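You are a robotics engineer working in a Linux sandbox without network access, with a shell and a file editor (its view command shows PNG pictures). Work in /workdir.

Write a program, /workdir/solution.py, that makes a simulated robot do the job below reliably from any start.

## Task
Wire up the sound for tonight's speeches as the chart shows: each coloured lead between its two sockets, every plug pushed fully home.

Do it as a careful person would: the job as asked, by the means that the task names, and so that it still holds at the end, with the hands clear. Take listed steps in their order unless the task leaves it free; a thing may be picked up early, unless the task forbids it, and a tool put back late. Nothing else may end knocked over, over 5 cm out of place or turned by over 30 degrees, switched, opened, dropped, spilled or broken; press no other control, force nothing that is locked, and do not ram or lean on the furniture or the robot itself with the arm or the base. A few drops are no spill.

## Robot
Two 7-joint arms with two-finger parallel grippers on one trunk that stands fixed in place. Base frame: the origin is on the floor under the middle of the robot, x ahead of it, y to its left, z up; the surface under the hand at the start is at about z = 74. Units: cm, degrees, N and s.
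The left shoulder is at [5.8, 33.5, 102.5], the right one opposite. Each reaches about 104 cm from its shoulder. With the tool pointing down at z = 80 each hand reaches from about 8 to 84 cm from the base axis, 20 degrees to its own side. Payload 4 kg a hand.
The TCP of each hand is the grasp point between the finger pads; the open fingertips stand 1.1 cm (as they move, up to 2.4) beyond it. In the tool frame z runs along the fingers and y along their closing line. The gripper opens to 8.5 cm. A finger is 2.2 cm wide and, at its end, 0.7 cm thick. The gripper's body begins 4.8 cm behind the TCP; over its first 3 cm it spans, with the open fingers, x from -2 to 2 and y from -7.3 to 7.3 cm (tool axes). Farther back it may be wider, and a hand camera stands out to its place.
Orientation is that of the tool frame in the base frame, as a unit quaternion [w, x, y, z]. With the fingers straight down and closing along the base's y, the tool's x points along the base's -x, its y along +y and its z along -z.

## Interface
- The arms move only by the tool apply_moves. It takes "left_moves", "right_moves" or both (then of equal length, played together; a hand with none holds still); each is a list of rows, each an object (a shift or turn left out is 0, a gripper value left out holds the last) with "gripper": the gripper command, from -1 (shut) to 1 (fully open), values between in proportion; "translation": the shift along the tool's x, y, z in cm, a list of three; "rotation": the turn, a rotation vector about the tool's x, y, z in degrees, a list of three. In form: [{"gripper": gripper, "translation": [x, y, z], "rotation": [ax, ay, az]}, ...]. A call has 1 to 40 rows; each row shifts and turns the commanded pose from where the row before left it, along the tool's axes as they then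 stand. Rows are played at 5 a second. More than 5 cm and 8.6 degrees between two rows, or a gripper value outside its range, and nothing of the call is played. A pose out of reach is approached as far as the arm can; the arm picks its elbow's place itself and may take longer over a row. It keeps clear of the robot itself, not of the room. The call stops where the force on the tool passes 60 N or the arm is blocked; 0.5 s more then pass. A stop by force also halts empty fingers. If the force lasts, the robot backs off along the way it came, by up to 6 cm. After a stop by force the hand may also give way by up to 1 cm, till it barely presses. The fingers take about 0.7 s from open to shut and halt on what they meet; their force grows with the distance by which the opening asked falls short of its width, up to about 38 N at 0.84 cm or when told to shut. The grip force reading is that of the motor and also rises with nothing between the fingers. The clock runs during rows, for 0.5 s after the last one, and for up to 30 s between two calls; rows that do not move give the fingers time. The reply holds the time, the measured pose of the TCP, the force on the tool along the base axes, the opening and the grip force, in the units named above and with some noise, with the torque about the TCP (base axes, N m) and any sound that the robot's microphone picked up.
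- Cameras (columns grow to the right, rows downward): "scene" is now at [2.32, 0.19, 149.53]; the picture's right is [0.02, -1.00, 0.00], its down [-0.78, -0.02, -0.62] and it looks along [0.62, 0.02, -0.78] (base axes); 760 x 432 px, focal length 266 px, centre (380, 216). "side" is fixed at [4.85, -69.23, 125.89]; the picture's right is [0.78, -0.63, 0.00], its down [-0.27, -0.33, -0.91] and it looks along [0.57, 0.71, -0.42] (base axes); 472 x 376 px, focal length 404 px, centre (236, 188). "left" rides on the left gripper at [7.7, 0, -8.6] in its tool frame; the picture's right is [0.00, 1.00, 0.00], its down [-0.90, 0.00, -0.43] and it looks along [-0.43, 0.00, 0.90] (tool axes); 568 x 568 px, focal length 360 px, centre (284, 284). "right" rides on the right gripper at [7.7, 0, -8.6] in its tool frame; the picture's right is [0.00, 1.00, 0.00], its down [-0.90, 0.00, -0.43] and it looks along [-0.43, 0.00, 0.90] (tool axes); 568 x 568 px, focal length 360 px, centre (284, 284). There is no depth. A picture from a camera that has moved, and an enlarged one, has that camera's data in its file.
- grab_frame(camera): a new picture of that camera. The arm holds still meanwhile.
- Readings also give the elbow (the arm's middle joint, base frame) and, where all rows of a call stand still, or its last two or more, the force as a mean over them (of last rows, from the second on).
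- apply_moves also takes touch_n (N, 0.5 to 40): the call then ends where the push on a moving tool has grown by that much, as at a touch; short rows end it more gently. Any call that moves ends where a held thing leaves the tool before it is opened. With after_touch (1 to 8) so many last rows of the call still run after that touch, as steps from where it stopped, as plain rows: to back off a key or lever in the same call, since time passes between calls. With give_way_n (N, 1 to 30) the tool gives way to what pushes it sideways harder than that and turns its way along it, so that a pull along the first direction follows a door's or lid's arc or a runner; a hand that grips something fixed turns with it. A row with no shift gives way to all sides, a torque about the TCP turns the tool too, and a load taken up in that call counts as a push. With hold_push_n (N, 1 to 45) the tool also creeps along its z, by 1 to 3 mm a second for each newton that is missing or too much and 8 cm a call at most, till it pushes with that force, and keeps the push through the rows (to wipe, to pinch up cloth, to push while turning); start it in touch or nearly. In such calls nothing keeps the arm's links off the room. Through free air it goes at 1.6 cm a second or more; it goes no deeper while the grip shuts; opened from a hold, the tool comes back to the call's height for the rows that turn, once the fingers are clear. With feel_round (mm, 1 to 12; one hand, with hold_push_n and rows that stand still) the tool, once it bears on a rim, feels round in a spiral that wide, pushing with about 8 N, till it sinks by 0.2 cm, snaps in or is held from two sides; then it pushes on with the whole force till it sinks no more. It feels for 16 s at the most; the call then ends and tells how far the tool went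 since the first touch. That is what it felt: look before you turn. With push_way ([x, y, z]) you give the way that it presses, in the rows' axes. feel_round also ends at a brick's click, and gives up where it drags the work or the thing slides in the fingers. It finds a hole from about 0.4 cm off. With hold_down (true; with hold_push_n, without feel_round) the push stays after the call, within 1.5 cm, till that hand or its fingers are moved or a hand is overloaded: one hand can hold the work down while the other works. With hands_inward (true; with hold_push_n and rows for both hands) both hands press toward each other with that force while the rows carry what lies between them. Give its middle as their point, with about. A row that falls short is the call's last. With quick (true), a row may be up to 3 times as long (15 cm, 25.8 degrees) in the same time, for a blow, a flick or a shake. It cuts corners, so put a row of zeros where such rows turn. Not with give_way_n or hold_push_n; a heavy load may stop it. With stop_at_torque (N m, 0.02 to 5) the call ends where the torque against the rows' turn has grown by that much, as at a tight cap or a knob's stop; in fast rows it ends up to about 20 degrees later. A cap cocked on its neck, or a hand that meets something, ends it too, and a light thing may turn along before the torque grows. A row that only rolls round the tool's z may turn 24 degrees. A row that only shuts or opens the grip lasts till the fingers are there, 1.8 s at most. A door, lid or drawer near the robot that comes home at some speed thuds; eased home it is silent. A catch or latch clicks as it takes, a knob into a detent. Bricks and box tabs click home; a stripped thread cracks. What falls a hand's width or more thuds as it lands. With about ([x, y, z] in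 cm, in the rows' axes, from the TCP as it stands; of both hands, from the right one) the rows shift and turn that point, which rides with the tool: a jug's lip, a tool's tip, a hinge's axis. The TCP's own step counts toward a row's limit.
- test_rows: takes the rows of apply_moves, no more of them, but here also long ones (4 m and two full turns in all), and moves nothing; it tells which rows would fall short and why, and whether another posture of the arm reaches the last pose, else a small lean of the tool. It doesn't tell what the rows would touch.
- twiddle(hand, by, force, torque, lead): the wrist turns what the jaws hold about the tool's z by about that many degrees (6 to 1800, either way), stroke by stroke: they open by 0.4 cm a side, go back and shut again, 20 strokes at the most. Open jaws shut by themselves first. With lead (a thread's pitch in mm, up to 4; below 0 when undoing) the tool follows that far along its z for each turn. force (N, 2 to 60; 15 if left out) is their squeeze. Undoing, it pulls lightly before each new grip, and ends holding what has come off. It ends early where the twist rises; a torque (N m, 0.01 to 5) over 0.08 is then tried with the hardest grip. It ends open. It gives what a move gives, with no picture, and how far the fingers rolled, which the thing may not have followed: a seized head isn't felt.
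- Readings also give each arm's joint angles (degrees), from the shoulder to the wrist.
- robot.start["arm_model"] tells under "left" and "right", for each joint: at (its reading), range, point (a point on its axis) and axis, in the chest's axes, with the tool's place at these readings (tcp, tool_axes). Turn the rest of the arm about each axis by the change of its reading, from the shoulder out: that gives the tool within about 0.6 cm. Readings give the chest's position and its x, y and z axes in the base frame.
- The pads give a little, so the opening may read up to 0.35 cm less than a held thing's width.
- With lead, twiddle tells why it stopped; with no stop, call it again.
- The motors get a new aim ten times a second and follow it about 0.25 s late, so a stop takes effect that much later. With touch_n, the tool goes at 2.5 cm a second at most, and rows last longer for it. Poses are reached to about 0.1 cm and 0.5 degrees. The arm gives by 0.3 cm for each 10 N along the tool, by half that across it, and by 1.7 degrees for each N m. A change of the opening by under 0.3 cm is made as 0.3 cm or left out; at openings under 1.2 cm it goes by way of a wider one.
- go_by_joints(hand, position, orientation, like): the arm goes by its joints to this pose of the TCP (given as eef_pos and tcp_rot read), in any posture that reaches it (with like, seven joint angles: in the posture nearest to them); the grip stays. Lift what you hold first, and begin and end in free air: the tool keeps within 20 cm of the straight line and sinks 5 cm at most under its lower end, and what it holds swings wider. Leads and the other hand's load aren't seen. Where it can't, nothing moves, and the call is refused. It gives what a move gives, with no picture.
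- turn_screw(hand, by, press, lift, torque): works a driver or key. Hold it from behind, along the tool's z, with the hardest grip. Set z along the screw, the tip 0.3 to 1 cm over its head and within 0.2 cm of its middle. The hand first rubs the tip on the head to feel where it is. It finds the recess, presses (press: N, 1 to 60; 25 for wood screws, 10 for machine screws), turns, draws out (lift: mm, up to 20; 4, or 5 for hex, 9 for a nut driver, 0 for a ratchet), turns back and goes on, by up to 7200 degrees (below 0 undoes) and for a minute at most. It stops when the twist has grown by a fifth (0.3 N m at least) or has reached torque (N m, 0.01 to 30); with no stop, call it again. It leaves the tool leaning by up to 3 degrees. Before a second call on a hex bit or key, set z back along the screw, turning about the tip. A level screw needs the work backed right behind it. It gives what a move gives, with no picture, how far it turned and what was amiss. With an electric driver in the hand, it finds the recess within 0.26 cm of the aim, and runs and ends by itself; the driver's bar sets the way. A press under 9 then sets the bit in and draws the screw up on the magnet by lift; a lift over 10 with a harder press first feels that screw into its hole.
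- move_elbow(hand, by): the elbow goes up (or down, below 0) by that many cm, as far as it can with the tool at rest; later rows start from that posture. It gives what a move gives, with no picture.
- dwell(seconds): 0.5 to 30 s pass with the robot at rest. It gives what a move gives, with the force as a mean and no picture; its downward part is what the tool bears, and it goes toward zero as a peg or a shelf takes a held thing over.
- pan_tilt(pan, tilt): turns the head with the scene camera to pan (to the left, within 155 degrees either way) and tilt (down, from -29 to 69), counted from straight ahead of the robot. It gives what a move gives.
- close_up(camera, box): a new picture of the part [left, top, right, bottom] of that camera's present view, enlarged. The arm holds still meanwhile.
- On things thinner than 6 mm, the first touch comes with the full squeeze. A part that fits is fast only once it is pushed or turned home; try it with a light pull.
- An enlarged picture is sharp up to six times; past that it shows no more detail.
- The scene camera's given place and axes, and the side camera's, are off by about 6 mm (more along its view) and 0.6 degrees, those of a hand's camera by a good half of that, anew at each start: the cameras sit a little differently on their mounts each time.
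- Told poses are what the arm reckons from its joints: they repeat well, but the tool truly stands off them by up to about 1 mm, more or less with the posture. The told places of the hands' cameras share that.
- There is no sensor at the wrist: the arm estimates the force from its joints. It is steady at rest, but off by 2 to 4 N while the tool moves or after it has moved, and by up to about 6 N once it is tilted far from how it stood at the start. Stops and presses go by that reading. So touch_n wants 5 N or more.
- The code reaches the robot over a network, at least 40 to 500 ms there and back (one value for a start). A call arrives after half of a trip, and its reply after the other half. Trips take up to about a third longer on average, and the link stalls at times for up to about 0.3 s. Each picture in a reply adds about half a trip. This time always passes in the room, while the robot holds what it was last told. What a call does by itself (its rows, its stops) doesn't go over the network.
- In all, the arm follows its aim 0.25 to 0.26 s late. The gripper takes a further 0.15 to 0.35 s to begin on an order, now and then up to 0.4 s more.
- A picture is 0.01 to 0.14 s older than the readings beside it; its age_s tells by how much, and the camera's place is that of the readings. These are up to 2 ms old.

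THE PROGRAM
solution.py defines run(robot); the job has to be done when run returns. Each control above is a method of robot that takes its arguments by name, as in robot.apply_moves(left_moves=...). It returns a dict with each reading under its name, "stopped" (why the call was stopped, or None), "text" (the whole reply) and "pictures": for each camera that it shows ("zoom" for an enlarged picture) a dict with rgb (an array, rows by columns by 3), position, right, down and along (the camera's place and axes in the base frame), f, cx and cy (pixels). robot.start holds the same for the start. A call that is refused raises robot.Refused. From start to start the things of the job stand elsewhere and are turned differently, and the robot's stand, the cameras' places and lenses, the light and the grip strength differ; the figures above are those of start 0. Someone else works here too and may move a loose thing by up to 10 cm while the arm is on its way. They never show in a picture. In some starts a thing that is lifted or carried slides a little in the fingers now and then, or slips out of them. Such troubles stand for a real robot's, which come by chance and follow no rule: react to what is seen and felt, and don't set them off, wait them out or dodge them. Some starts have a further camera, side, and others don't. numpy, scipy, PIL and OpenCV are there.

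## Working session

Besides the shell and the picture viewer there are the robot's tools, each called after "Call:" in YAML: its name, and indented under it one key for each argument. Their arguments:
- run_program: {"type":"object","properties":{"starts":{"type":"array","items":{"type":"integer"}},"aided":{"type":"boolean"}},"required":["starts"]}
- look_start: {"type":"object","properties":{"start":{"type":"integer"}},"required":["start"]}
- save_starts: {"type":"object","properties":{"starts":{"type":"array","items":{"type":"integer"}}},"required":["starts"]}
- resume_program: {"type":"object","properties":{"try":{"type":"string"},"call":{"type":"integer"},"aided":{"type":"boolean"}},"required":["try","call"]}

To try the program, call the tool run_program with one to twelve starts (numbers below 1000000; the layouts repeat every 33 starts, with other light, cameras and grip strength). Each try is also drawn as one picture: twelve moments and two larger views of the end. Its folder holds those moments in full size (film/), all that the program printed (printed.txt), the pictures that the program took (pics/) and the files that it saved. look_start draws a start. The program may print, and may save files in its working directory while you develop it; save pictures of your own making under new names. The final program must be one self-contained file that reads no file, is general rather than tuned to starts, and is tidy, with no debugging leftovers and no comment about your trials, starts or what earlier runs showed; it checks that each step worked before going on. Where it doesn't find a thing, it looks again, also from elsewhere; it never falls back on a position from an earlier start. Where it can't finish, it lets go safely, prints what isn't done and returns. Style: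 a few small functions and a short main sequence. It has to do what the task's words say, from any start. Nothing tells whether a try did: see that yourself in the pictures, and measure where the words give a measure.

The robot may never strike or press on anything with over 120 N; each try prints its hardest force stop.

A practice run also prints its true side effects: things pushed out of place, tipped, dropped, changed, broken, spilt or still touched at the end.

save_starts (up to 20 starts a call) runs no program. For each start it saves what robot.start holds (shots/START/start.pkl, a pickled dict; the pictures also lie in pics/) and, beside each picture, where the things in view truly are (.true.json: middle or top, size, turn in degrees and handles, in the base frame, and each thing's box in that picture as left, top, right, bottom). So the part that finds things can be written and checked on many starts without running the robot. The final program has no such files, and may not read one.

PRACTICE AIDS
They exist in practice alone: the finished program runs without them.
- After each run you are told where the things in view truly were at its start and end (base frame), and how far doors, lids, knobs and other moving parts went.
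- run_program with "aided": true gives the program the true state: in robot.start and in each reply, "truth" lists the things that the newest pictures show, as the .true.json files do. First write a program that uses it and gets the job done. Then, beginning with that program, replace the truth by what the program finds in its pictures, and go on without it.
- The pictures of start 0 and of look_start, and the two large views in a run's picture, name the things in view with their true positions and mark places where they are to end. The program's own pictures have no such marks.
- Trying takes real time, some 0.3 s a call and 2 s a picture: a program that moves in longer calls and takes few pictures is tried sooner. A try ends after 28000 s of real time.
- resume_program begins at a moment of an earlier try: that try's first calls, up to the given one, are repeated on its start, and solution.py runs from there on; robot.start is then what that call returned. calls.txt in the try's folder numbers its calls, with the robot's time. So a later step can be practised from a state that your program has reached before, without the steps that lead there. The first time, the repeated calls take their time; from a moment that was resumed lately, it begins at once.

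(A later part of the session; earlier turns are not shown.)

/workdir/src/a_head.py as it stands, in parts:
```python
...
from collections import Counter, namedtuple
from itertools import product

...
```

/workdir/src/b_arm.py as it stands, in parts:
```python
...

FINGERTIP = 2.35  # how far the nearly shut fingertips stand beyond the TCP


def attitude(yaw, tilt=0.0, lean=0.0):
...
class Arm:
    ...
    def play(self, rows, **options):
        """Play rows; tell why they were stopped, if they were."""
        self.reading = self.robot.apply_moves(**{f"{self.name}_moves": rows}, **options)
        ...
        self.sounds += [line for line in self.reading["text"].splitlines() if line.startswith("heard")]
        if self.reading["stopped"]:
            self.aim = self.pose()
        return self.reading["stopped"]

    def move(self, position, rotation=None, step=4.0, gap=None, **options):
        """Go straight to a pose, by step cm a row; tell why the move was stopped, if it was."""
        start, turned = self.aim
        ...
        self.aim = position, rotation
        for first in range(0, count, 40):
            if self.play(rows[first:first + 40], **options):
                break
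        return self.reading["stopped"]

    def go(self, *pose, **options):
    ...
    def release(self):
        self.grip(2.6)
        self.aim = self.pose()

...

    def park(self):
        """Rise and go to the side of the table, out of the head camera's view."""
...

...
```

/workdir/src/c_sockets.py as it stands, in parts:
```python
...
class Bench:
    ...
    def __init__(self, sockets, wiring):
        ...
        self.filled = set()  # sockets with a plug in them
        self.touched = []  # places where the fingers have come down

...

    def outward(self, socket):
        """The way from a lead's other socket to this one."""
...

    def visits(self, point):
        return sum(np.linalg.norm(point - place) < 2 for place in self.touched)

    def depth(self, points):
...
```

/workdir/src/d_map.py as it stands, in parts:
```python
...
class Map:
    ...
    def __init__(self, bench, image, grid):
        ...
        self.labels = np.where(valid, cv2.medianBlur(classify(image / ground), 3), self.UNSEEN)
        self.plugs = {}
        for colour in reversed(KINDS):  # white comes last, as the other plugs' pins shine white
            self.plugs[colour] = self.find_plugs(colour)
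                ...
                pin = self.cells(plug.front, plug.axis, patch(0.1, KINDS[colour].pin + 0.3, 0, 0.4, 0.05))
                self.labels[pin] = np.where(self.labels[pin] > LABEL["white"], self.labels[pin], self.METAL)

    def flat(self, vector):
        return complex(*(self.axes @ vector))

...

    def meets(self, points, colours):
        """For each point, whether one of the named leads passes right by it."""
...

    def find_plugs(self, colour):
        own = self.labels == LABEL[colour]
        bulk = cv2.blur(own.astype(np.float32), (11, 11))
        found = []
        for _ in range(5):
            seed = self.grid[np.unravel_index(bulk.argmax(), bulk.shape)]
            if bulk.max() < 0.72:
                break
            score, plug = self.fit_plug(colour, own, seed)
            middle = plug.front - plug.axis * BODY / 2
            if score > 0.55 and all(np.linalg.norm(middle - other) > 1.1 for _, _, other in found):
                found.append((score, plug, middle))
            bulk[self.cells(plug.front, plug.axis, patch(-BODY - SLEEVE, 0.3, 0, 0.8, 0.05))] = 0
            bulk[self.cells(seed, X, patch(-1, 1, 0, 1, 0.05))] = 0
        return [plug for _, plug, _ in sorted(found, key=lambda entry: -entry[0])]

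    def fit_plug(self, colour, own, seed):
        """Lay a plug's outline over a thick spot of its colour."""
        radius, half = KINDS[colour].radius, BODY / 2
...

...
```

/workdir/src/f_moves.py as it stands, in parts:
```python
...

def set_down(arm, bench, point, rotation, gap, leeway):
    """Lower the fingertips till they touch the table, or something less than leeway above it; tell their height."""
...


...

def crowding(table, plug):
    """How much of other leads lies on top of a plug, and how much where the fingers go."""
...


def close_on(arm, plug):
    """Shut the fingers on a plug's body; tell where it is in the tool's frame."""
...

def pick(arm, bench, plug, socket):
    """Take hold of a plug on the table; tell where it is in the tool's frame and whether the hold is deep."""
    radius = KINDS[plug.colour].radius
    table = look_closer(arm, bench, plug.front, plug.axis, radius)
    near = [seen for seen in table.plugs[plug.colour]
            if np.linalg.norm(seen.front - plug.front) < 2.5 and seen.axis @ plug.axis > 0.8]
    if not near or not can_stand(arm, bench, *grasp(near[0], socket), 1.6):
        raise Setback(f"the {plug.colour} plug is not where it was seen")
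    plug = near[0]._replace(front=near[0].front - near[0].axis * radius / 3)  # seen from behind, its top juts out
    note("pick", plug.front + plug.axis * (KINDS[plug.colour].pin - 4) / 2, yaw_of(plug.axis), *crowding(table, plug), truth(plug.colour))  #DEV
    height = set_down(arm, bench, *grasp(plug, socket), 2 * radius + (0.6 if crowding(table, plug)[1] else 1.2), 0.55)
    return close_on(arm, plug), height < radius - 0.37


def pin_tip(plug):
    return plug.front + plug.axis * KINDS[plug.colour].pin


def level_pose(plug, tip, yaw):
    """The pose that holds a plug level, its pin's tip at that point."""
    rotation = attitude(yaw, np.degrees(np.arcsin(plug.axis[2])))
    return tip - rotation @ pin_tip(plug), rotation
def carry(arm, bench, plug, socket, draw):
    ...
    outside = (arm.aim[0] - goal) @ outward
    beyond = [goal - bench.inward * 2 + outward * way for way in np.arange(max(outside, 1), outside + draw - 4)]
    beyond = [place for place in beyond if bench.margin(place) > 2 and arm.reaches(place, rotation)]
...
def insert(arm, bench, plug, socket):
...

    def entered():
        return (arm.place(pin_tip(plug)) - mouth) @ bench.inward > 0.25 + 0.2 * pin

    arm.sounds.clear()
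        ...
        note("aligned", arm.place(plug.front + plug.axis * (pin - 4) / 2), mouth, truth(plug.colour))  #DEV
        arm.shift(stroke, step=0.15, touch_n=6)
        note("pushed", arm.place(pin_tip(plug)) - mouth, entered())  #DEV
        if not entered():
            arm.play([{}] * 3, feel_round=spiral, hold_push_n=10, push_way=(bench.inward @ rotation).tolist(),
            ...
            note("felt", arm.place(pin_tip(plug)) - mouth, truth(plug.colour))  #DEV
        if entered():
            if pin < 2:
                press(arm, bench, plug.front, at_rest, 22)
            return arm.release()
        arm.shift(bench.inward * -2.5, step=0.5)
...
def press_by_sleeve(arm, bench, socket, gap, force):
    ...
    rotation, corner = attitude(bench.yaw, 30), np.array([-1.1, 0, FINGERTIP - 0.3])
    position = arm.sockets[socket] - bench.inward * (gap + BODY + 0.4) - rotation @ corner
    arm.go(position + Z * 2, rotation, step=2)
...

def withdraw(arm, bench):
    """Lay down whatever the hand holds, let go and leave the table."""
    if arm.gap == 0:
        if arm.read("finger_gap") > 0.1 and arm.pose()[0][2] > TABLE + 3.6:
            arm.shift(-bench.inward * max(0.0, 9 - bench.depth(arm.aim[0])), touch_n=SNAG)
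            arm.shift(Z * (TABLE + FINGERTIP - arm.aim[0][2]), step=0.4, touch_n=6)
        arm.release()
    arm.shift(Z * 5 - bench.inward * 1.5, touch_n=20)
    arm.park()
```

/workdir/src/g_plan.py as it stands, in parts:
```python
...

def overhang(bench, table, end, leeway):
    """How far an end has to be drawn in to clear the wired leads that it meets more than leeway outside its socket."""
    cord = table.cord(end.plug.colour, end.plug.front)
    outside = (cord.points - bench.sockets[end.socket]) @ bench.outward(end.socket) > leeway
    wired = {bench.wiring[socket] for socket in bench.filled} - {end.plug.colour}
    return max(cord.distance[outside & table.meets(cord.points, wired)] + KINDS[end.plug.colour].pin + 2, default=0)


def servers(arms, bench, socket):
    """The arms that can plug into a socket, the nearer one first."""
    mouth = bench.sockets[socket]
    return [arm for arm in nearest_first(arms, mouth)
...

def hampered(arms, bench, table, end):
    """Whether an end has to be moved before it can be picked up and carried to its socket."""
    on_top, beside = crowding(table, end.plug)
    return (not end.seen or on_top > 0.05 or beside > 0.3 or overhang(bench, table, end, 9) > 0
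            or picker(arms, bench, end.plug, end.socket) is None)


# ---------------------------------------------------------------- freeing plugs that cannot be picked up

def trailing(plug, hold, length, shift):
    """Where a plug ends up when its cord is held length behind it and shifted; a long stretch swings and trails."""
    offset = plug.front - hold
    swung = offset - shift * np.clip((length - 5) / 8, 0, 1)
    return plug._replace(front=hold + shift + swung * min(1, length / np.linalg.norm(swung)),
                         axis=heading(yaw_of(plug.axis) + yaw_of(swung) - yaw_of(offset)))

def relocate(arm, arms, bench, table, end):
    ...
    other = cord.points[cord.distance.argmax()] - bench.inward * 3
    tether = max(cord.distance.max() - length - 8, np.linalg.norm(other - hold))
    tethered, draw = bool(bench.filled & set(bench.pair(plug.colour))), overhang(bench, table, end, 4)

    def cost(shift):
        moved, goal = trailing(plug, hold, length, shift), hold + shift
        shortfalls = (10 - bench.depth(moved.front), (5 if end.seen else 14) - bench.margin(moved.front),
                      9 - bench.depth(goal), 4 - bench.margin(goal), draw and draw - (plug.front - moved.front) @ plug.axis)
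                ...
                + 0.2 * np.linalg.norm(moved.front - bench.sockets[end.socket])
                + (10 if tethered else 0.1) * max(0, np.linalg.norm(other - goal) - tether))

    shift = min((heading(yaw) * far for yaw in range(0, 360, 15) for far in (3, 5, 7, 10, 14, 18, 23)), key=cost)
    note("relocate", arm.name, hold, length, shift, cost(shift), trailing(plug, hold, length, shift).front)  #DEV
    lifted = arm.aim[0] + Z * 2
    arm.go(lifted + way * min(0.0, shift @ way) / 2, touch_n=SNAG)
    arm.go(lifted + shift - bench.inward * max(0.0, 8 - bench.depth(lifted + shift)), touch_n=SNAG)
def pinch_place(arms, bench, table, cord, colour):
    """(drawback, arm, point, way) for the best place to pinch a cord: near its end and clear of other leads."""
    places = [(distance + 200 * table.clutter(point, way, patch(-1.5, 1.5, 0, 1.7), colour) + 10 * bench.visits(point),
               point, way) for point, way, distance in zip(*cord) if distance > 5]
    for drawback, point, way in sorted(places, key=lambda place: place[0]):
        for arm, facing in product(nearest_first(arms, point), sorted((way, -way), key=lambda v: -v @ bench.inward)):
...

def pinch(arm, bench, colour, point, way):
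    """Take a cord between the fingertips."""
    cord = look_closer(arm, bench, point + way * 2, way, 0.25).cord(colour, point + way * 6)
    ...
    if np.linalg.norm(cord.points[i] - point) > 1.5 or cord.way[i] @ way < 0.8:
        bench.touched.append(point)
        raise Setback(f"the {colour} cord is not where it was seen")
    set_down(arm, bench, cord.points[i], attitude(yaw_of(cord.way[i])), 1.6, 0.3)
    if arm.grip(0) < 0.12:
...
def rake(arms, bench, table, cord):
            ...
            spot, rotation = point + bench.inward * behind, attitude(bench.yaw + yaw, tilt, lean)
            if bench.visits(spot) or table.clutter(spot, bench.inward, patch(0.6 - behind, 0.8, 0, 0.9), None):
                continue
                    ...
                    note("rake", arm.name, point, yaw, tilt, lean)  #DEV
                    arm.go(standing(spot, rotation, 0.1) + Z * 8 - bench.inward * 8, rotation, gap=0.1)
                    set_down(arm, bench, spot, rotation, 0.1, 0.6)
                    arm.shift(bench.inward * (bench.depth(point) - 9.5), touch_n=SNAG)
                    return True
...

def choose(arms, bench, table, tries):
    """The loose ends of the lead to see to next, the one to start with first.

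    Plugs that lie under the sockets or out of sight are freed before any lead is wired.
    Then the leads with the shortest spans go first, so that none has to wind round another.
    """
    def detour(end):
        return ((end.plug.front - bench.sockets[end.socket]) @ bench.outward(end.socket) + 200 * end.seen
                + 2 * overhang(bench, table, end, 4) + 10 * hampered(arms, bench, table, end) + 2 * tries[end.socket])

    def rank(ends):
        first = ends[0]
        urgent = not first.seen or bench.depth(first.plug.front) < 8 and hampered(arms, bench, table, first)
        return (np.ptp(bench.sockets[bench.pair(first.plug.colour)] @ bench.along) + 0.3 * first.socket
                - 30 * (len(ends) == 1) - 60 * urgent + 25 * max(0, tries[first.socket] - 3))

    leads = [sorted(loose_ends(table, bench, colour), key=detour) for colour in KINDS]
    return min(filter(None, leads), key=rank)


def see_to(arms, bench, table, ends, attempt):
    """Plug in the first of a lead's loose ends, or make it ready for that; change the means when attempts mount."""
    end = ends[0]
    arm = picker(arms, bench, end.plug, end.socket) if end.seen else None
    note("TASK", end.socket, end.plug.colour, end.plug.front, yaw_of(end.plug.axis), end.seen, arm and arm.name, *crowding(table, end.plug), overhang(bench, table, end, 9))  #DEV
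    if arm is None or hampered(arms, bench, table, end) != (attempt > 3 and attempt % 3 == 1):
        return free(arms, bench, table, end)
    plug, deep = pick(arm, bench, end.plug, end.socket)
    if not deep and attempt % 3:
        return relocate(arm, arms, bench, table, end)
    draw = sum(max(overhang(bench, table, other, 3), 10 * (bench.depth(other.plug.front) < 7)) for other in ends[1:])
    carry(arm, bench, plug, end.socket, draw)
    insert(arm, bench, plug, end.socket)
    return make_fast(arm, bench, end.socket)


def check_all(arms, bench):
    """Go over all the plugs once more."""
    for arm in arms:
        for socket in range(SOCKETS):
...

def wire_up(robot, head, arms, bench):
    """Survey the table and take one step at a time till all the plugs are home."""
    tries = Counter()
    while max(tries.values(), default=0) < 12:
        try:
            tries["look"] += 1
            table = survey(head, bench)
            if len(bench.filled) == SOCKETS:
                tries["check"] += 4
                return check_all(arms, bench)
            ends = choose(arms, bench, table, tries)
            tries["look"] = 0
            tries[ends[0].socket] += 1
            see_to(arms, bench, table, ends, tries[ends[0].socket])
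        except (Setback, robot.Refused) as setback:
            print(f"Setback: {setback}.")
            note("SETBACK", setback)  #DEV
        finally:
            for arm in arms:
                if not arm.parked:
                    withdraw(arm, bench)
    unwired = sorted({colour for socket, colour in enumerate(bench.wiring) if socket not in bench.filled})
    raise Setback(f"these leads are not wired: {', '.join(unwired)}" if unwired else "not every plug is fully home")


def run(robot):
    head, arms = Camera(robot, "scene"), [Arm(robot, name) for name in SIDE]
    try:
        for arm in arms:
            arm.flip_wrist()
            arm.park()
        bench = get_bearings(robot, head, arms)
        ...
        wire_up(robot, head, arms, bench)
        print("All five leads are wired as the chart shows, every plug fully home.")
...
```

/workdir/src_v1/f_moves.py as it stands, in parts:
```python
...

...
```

View /workdir/v/a.png

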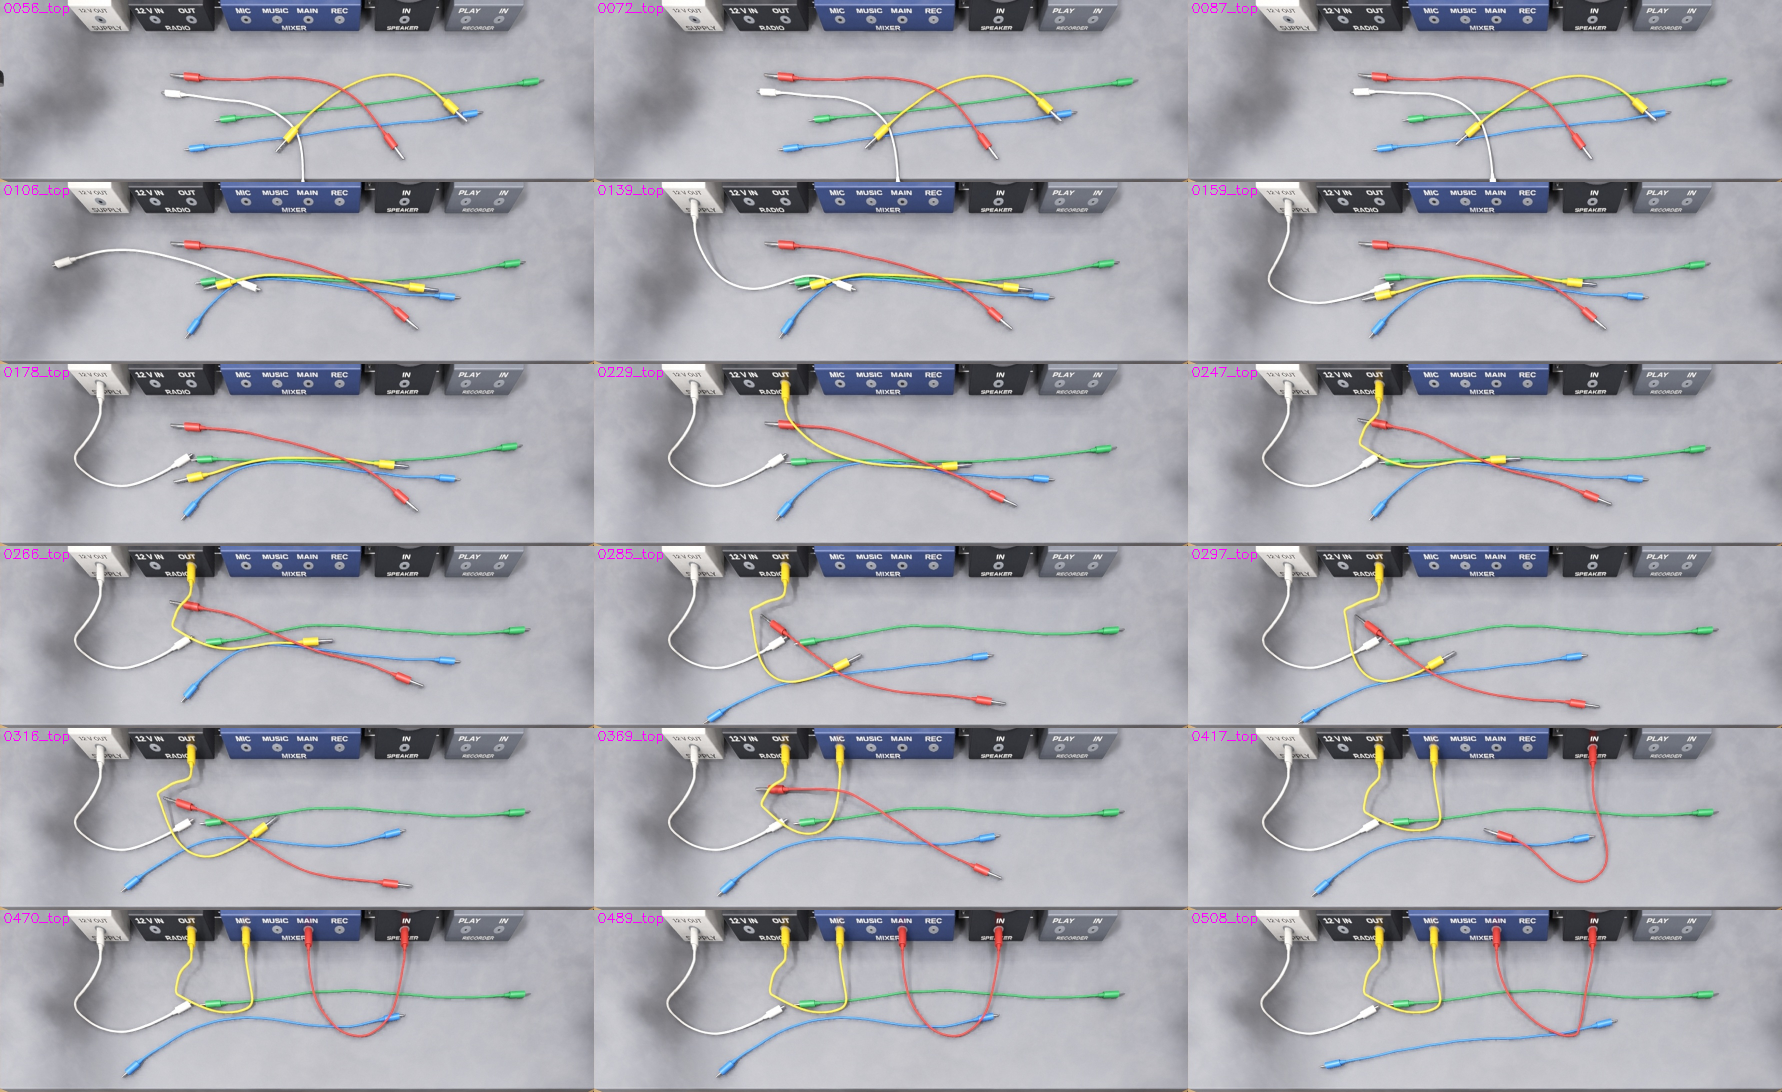

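View /workdir/v/b.png

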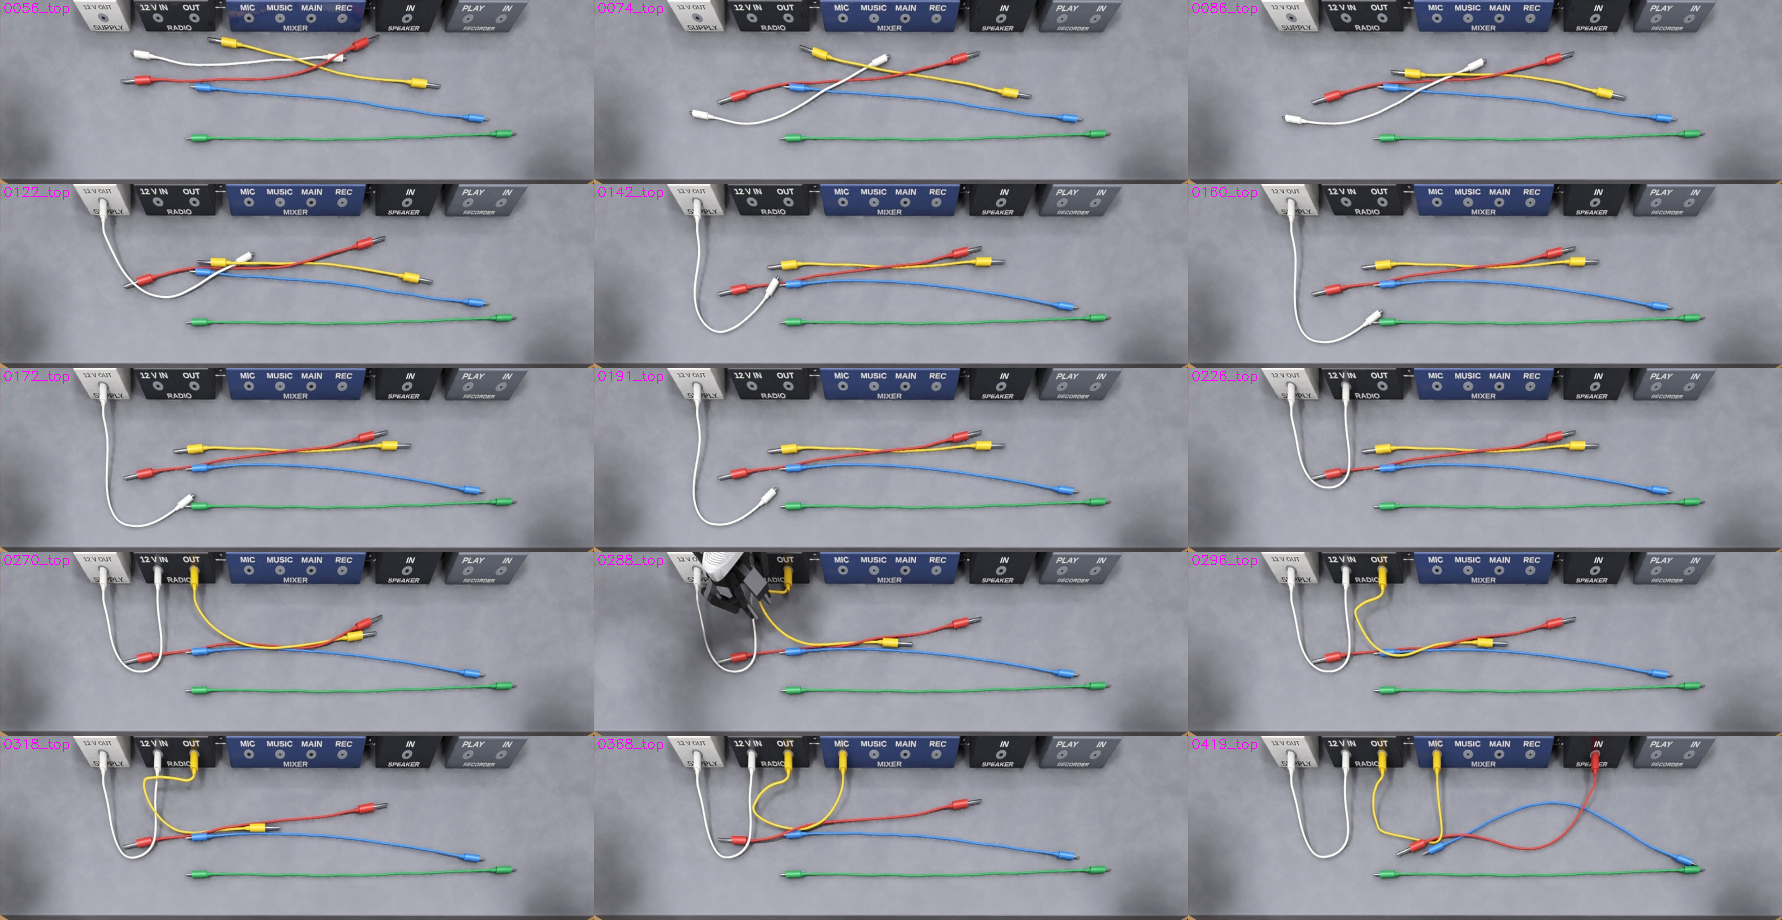

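```bash
cd /workdir && cat > ed.py <<'EOF'
def edit(f,*pairs):
    s=open('/workdir/src/'+f).read()
    for a,b in zip(pairs[::2],pairs[1::2]):
        assert s.count(a)==1,(f,s.count(a),a)
        s=s.replace(a,b)
    open('/workdir/src/'+f,'w').write(s)
def swap(f,start,end,new):
    s=open('/workdir/src/'+f).read(); a=s.index(start); b=s.index(end,a+1) if end else len(s)
    open('/workdir/src/'+f,'w').write(s[:a]+new+s[b:])
EOF
python3 - <<'EOF'
from ed import *
edit('b_arm.py','''beyond the TCP
''','''beyond the TCP
POSTURE = [-77, 30, -61, 105, -150, -62, 5]  # a parked arm's joints: elbow out, wrist free to turn far both ways
''','''        """Play rows; tell why they were stopped, if they were."""''','''        """Play rows; tell whether they were stopped or fell short."""''',
'''        if self.reading["stopped"]:
            self.aim = self.pose()
        return self.reading["stopped"]
''','''        halted = bool(self.reading["stopped"]) or "out of reach" in self.reading["text"]
        if halted:
            self.aim = self.pose()
        return halted
''','''tell why the move was stopped, if it was.''','''tell whether the move ended early.''',
'''        for first in range(0, count, 40):
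            if self.play(rows[first:first + 40], **options):
                break
        return self.reading["stopped"]
''','''        return any(self.play(rows[first:first + 40], **options) for first in range(0, count, 40))
''','''        self.grip(2.6)
''','''        self.grip(min(8.5, float(self.read("finger_gap")) + 1.3))
''')
swap('b_arm.py','    def park',None,'''    def give_way(self):
        """Go a little the way that a cord pulls the hand."""
        self.shift(unit(self.read("wrist_force") * [1, 1, 0]) * 2.5, touch_n=15)

    def park(self):
        """Rise clear of the leads and go to the side of the table, out of the head camera's view."""
        for _ in range(8):
            if not self.shift(Z * max(0.0, TABLE + 13 - self.aim[0][2]), touch_n=10):
                break
            self.give_way()
        else:
            raise Setback(f"the {self.name} hand is caught")
        self.go(np.array([38, SIDE[self.name] * 55, TABLE + 20]), attitude(0))
        if abs(self.read("joint angles") - POSTURE).max() > 20:
            note("posture", self.read("joint angles"))  #DEV
            with suppress(self.robot.Refused):
                self.reading = self.robot.go_by_joints(
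                    hand=self.name, position=self.aim[0].tolist(), orientation=[0, 0, 1, 0], like=POSTURE)
            self.aim = self.pose()
        self.parked = True


''')
edit('a_head.py','from itertools','from contextlib import suppress\nfrom itertools')
edit('c_sockets.py','self.touched = []  # places where the fingers have come down','self.mishaps = []  # places where the fingers have had no luck',
'''    def visits(self, point):
        return sum(np.linalg.norm(point - place) < 2 for place in self.touched)
''','''    def mishaps_at(self, point):
        return sum(np.linalg.norm(point - place) < 1.5 for place in self.mishaps)

    @contextmanager
    def trying(self, point):
        """Remember a place if what is done there goes wrong."""
        self.mishaps.append(point)
        yield
        self.mishaps.pop()
''')
edit('a_head.py','import suppress','import contextmanager, suppress')
swap('d_map.py','    def meets','    def find_plugs','')
edit('d_map.py','''        self.plugs = {}
''','''        self.plugs, self.tall = {}, np.zeros_like(self.labels)
''','''self.labels[pin], self.METAL)
''','''self.labels[pin], self.METAL)
                body = self.cells(plug.front, plug.axis, patch(-BODY - SLEEVE / 2, 0, 0, KINDS[colour].radius, 0.05))
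                self.tall[pin] = self.tall[body] = LABEL[colour]
''')
swap('d_map.py','    def find_plugs','    def fit_plug','''    def find_plugs(self, colour):
        """The plugs of a colour, the clearest first."""
        own = self.labels == LABEL[colour]
        bulk = cv2.blur(own.astype(np.float32), (11, 11))
        fits, plugs = [], []
        while bulk.max() > 0.72 and len(fits) < 6:
            seed = self.grid[np.unravel_index(bulk.argmax(), bulk.shape)]
            score, plug = self.fit_plug(colour, own, seed)
            fits.append((score, plug))
            bulk[self.cells(plug.front, plug.axis, patch(-BODY - SLEEVE, 0.3, 0, 0.8, 0.05))] = 0
            bulk[self.cells(seed, X, patch(-1, 1, 0, 1, 0.05))] = 0
        for score, plug in sorted(fits, key=lambda fit: -fit[0]):
            if score > 0.55 and own[self.cells(plug.front, plug.axis, patch(-BODY, 0, 0, 0.1))].mean() > 0.5:
                plugs.append(plug)
                own[self.cells(plug.front, plug.axis, patch(-2 * BODY, 0, 0, 0.7, 0.05))] = False
        return plugs

''')
edit('f_moves.py','def set_down(arm, bench, point','def set_down(arm, point','    bench.touched.append(point)\n','')
swap('f_moves.py','def crowding','def close_on','''def crowding(table, plug, width):
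    """How much of other leads lies within that width beside a plug, where the fingers go."""
    radius = KINDS[plug.colour].radius
    return table.clutter(plug.front, plug.axis, patch(-3.1, -0.7, radius, radius + width), plug.colour)


''')
swap('f_moves.py','def pick(','def pin_tip','''def pick(arm, bench, plug, socket):
    """Take hold of a plug on the table; tell where it is in the tool's frame and whether the hold is deep."""
    radius, pin, _, _ = KINDS[plug.colour]
    table = look_closer(arm, bench, plug.front, plug.axis, radius)
    near = [seen for seen in table.plugs[plug.colour]
            if np.linalg.norm(seen.front - plug.front) < 2.5 and seen.axis @ plug.axis > 0.8]
    if not near or not can_stand(arm, bench, *grasp(near[0], socket), 1.6):
        raise Setback(f"the {plug.colour} plug is not where it was seen")
    plug = near[0]._replace(front=near[0].front - near[0].axis * radius / 3)  # seen from behind, its top juts out
    note("pick", plug.front + plug.axis * (pin - 4) / 2, yaw_of(plug.axis), crowding(table, plug, 0.3), crowding(table, plug, 1.3), truth(plug.colour))  #DEV
    height = set_down(arm, *grasp(plug, socket), 2 * radius + (0.6 if crowding(table, plug, 1.3) else 1.2), radius)
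    if height < 0.25 and crowding(table, plug, 0.3) > 0.15:  # close above a cord that lies against the plug
        arm.shift(Z * (0.3 - height))
        height = 0.3
    held = close_on(arm, plug)
    if table.clutter(plug.front, plug.axis, patch(0.3, pin, 0, 0.1), plug.colour, metal=False) > 0.1:
        arm.go(arm.aim[0] + Z * 0.5 - plug.axis * (pin + 1), touch_n=SNAG)  # draw the pin from under a cord
    return held, height < radius - 0.37


''')
edit('f_moves.py','outside + draw - 4','outside + draw - 6',
'''    def entered():
        return (arm.place(pin_tip(plug)) - mouth) @ bench.inward > 0.25 + 0.2 * pin
''','''    def entered():
        return (arm.place(pin_tip(plug)) - mouth) @ bench.inward / pin
''','step=0.15, touch_n=6','step=0.15, touch_n=9','        if not entered():','        if entered() < 0.4:',
'''        if entered():
            if pin < 2:
                press(arm, bench, plug.front, at_rest, 22)
''','''        if entered() > 0.22:
            press(arm, bench, plug.front, at_rest, 22 if pin < 2 else 12)
''','(gap + BODY + 0.4)','(gap + BODY + 0.3)')
swap('f_moves.py','def withdraw',None,'''def withdraw(arm, bench):
    """Lay down whatever the hand holds, let go and leave the table."""
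    if arm.gap == 0:
        if arm.read("finger_gap") > 0.1 and arm.pose()[0][2] > TABLE + 3.6:
            if np.linalg.norm(arm.read("wrist_force")[:2]) > 5:
                arm.give_way()
            arm.shift(-bench.inward * max(0.0, 9 - bench.depth(arm.aim[0])), touch_n=8)
            arm.shift(Z * (TABLE + FINGERTIP - arm.aim[0][2]), step=0.4, touch_n=6)
        arm.release()
    if not arm.parked:
        arm.park()


''')
swap('g_plan.py','def overhang','def servers','''def overhang(bench, table, end, leeway):
    """How far an end has to be drawn in to clear the wired leads that it meets more than leeway outside its socket."""
    cord = table.cord(end.plug.colour, end.plug.front)
    outside = (cord.points - bench.sockets[end.socket]) @ bench.outward(end.socket) > leeway
    met = np.zeros_like(outside)
    for socket in bench.filled - set(bench.pair(end.plug.colour)):
        met |= cdist(cord.points, table.cord(bench.wiring[socket], bench.sockets[socket]).points).min(1) < 0.7
    return max(cord.distance[outside & met] + KINDS[end.plug.colour].pin + 2, default=0)


''')
swap('g_plan.py','def hampered','# -----','''def hampered(arms, bench, table, end):
    """Whether an end has to be moved before it can be picked up and carried to its socket."""
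    (colour, front, axis), radius = end.plug, KINDS[end.plug.colour].radius
    covered = table.clutter(front, axis, patch(0.2 - BODY, -0.4, 0, 0.1), colour) > 0.1
    hemmed_in = table.tall[table.cells(front, axis, patch(-3, -0.8, radius + 0.3, radius + 1))].astype(bool).mean() > 0.08
    return (not end.seen or covered or hemmed_in or bench.mishaps_at(front) > 0
            or picker(arms, bench, end.plug, end.socket) is None or overhang(bench, table, end, 9) > 0)


def dangling(bench, end):
    """Whether an end hangs over the table's edge."""
    return not end.seen and bench.margin(end.plug.front) < 4


''')
edit('g_plan.py','np.clip((length - 5) / 8, 0, 1)','np.clip((length - 8.5) / 4, 0, 1)',
'tether = max(cord.distance.max() - length - 8, np.linalg.norm(other - hold))','tether = cord.distance.max() - length - 10',
'(5 if end.seen else 14)','(14 if dangling(bench, end) else 5)',
'''    lifted = arm.aim[0] + Z * 2
''','''    if dangling(bench, end):
        arm.go(arm.aim[0] + Z * 5, touch_n=SNAG)
    lifted = arm.aim[0] + Z * 2.5
''','(3, 5, 7, 10, 14, 18, 23)','(4, 6, 8, 11, 14, 18, 23)',
'''    places = [(distance + 200 * table.clutter(point, way, patch(-1.5, 1.5, 0, 1.7), colour) + 10 * bench.visits(point),
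               point, way) for point, way, distance in zip(*cord) if distance > 5]
''','''    last = cord.distance.max() - (18 if bench.tethered(colour) else 5)
    places = [(distance + 300 * table.clutter(point, way, patch(-1.4, 1.4, 0, 1.7), colour)
               + 10 * bench.mishaps_at(point) + 10 * max(0, distance - last), point, way)
              for point, way, distance in zip(*cord) if distance > 5]
''','''    tethered, draw = bool(bench.filled & set(bench.pair(plug.colour))), overhang(bench, table, end, 4)
''','''    draw = overhang(bench, table, end, 4)
''','(10 if tethered else 0.1)','(10 if bench.tethered(plug.colour) else 0.1)',
'        bench.touched.append(point)\n','','set_down(arm, bench, cord','set_down(arm, cord','bench.visits(spot)','bench.mishaps_at(spot)',
'''                    set_down(arm, bench, spot,''','''                    set_down(arm, spot,''',
'''                    arm.go(standing(spot''','''                    bench.mishaps.append(spot)  # if the lead is still here afterwards, another spot is to be tried
                    arm.go(standing(spot''','bench.depth(point) - 9.5','bench.depth(point) - 8.5',
'''    pinch(arm, bench, colour, point, way)
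    relocate''','''    with bench.trying(point):
        pinch(arm, bench, colour, point, way)
        relocate''')
edit('c_sockets.py','    def outward','''    def tethered(self, colour):
        """Whether a lead is plugged in at one end at least."""
        return not self.filled.isdisjoint(self.pair(colour))

    def outward''')
swap('g_plan.py','def choose','def check_all','''def choose(arms, bench, table, tries):
    """The loose ends of the lead to see to next, the one to start with first.

    Plugs that lie under the sockets or hang off the table are freed before any lead is wired.
    Then the leads with the shortest spans go first, so that none has to wind round another.
    """
    def detour(end):
        return ((end.plug.front - bench.sockets[end.socket]) @ bench.outward(end.socket) - 200 * dangling(bench, end)
                + 2 * overhang(bench, table, end, 4) + 10 * hampered(arms, bench, table, end) + 2 * tries[end.socket])

    def rank(ends):
        first, spent = ends[0], tries[ends[0].socket]
        urgent = dangling(bench, first) or bench.depth(first.plug.front) < 8
        return (np.ptp(bench.sockets[bench.pair(first.plug.colour)] @ bench.along) - 30 * (len(ends) == 1)
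                + 20 * crowding(table, first.plug, 1.3) + 10 * max(0, spent - 5)
                + hampered(arms, bench, table, first) * (15 - 70 * urgent + 15 * max(0, spent - 2)))

    leads = [sorted(loose_ends(table, bench, colour), key=detour) for colour in KINDS]
    return min(filter(None, leads), key=rank)


def see_to(arms, bench, table, ends, attempt):
    """Plug in the first of a lead's loose ends, or make it ready for that; every fourth attempt takes it as it lies."""
    end, careful = ends[0], attempt % 4
    arm = picker(arms, bench, end.plug, end.socket) if end.seen else None
    note("TASK", end.socket, end.plug.colour, end.plug.front, yaw_of(end.plug.axis), end.seen, arm and arm.name, hampered(arms, bench, table, end), overhang(bench, table, end, 9))  #DEV
    if arm is None or careful and hampered(arms, bench, table, end):
        return free(arms, bench, table, end)
    with bench.trying(end.plug.front):
        plug, deep = pick(arm, bench, end.plug, end.socket)
    if careful and not deep:
        return relocate(arm, arms, bench, table, end)
    draw = sum(max(overhang(bench, table, other, 3), 12 * (bench.depth(other.plug.front) < 7)) for other in ends[1:])
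    carry(arm, bench, plug, end.socket, draw)
    insert(arm, bench, plug, end.socket)
    return make_fast(arm, bench, end.socket)


''')
swap('g_plan.py','def wire_up',None,'''def wire_up(robot, head, arms, bench):
    """Survey the table and take one step at a time till all the plugs are home."""
    tries = Counter()
    while max(tries.values(), default=0) < 12:
        try:
            tries["look"] += 1
            for arm in arms:
                withdraw(arm, bench)
            table = survey(head, bench)
            if len(bench.filled) == SOCKETS:
                tries["check"] += 3
                return check_all(arms, bench)
            ends = choose(arms, bench, table, tries)
            tries["look"] = 0
            tries[ends[0].socket] += 1
            see_to(arms, bench, table, ends, tries[ends[0].socket])
        except (Setback, robot.Refused) as setback:
            print(f"Setback: {setback}.")
            note("SETBACK", setback)  #DEV
    for arm in arms:
        with suppress(Setback):
            withdraw(arm, bench)
    unwired = sorted({colour for socket, colour in enumerate(bench.wiring) if socket not in bench.filled})
    raise Setback(f"these leads are not wired: {', '.join(unwired)}" if unwired else "not every plug is fully home")


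def run(robot):
    head, arms = Camera(robot, "scene"), [Arm(robot, name) for name in SIDE]
    try:
        for arm in arms:
            arm.park()
        bench = get_bearings(robot, head, arms)
        keep("bearings", head=head.error, arms=[(a.camera.error, a.sockets, a.shoulder) for a in arms], bench=dict(vars(bench)))  #DEV
        wire_up(robot, head, arms, bench)
        print("All five leads are wired as the chart shows, every plug fully home.")
    except (Setback, robot.Refused) as setback:
        print(f"Not done: {setback}.")
''')
EOF
sed -i 's/np.array(crowding(table,end.plug))\*100/round(crowding(table,end.plug,1.3),2)/; s/bench.touched=\[\]/bench.mishaps=[]/' t10.py; sh b.sh;  python3 t10.py 015_start19:56:122:142:160:270:419:510:629:647 015_start21:56:139:159:229:247:285 015_start20:69:94:132 015_start0:87:151:205 | grep -v free
```

```text
015_start19 56 0 white True True 0.0 [0, 0]
    relocate left [63.  22.5 74.5] 8.57 [-5.7  5.7  0. ] 6.9 [59.3 36.5 74.5]
015_start19 122 1 white True False 0.35 [0]
015_start19 142 1 white True True 0.22 [0]
    relocate left [51.6 24.1 74.5] 5.67 [-4.  0.  0.] 5.12 [52.4 21.2 74.5]
015_start19 160 1 white True True 0.27 [0]
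    relocate left [46.3 23.7 74.5] 5.63 [1.  3.9 0. ] 5.37 [50.9 23.2 74.5]
015_start19 270 7 red True True 0.29 [0, 36]
    relocate right [58.  -9.1 74.5] 8.4 [-2.  -3.5  0. ] 5.88 [ 59.7 -20.   74.5]
015_start19 419 5 red True True 0.29 [12]
    relocate right [55.  -1.5 74.5] 14.91 [ -0. -14.   0.] 8.84 [53.9 -0.6 74.5]
015_start19 510 4 green True False 0.0 [0, 0]
015_start19 629 4 green True False 0.0 [0]
015_start19 647 4 green True False 0.0 [0]
015_start21 56 1 white False True 0.0 [0, 0]
    relocate left [35.9  7.2 74.5] 5.02 [13.5  3.6  0. ] 15.26 [44.4 10.4 74.5]
015_start21 139 1 white True False 0.31 [0]
015_start21 159 1 white True True 0.57 [0]
    relocate left [42.4 35.3 74.5] 8.66 [1.  3.9 0. ] 4.49 [46.  30.9 74.5]
015_start21 229 1 white True False 0.02 [0]
015_start21 247 1 white True False 0.01 [3]
015_start21 285 1 white True False 0.0 [0]
015_start20 69 2 yellow True True 0.06 [0, 0]
    rake left [55.8  0.6 74.5] 0 8 0
015_start20 94 2 yellow True False 0.17 [0, 0]
015_start20 132 2 yellow True False 0.12 [0, 0]
015_start0 87 0 white True False 0.1 [0, 0]
015_start0 151 0 white False True 0.09 [0, 0]
    relocate left [54.2 33.8 74.5] 13.45 [-13.5  -3.6   0. ] 9.25 [52.6 36.3 74.5]
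015_start0 205 2 yellow True False 0.32 [0, 0]
```

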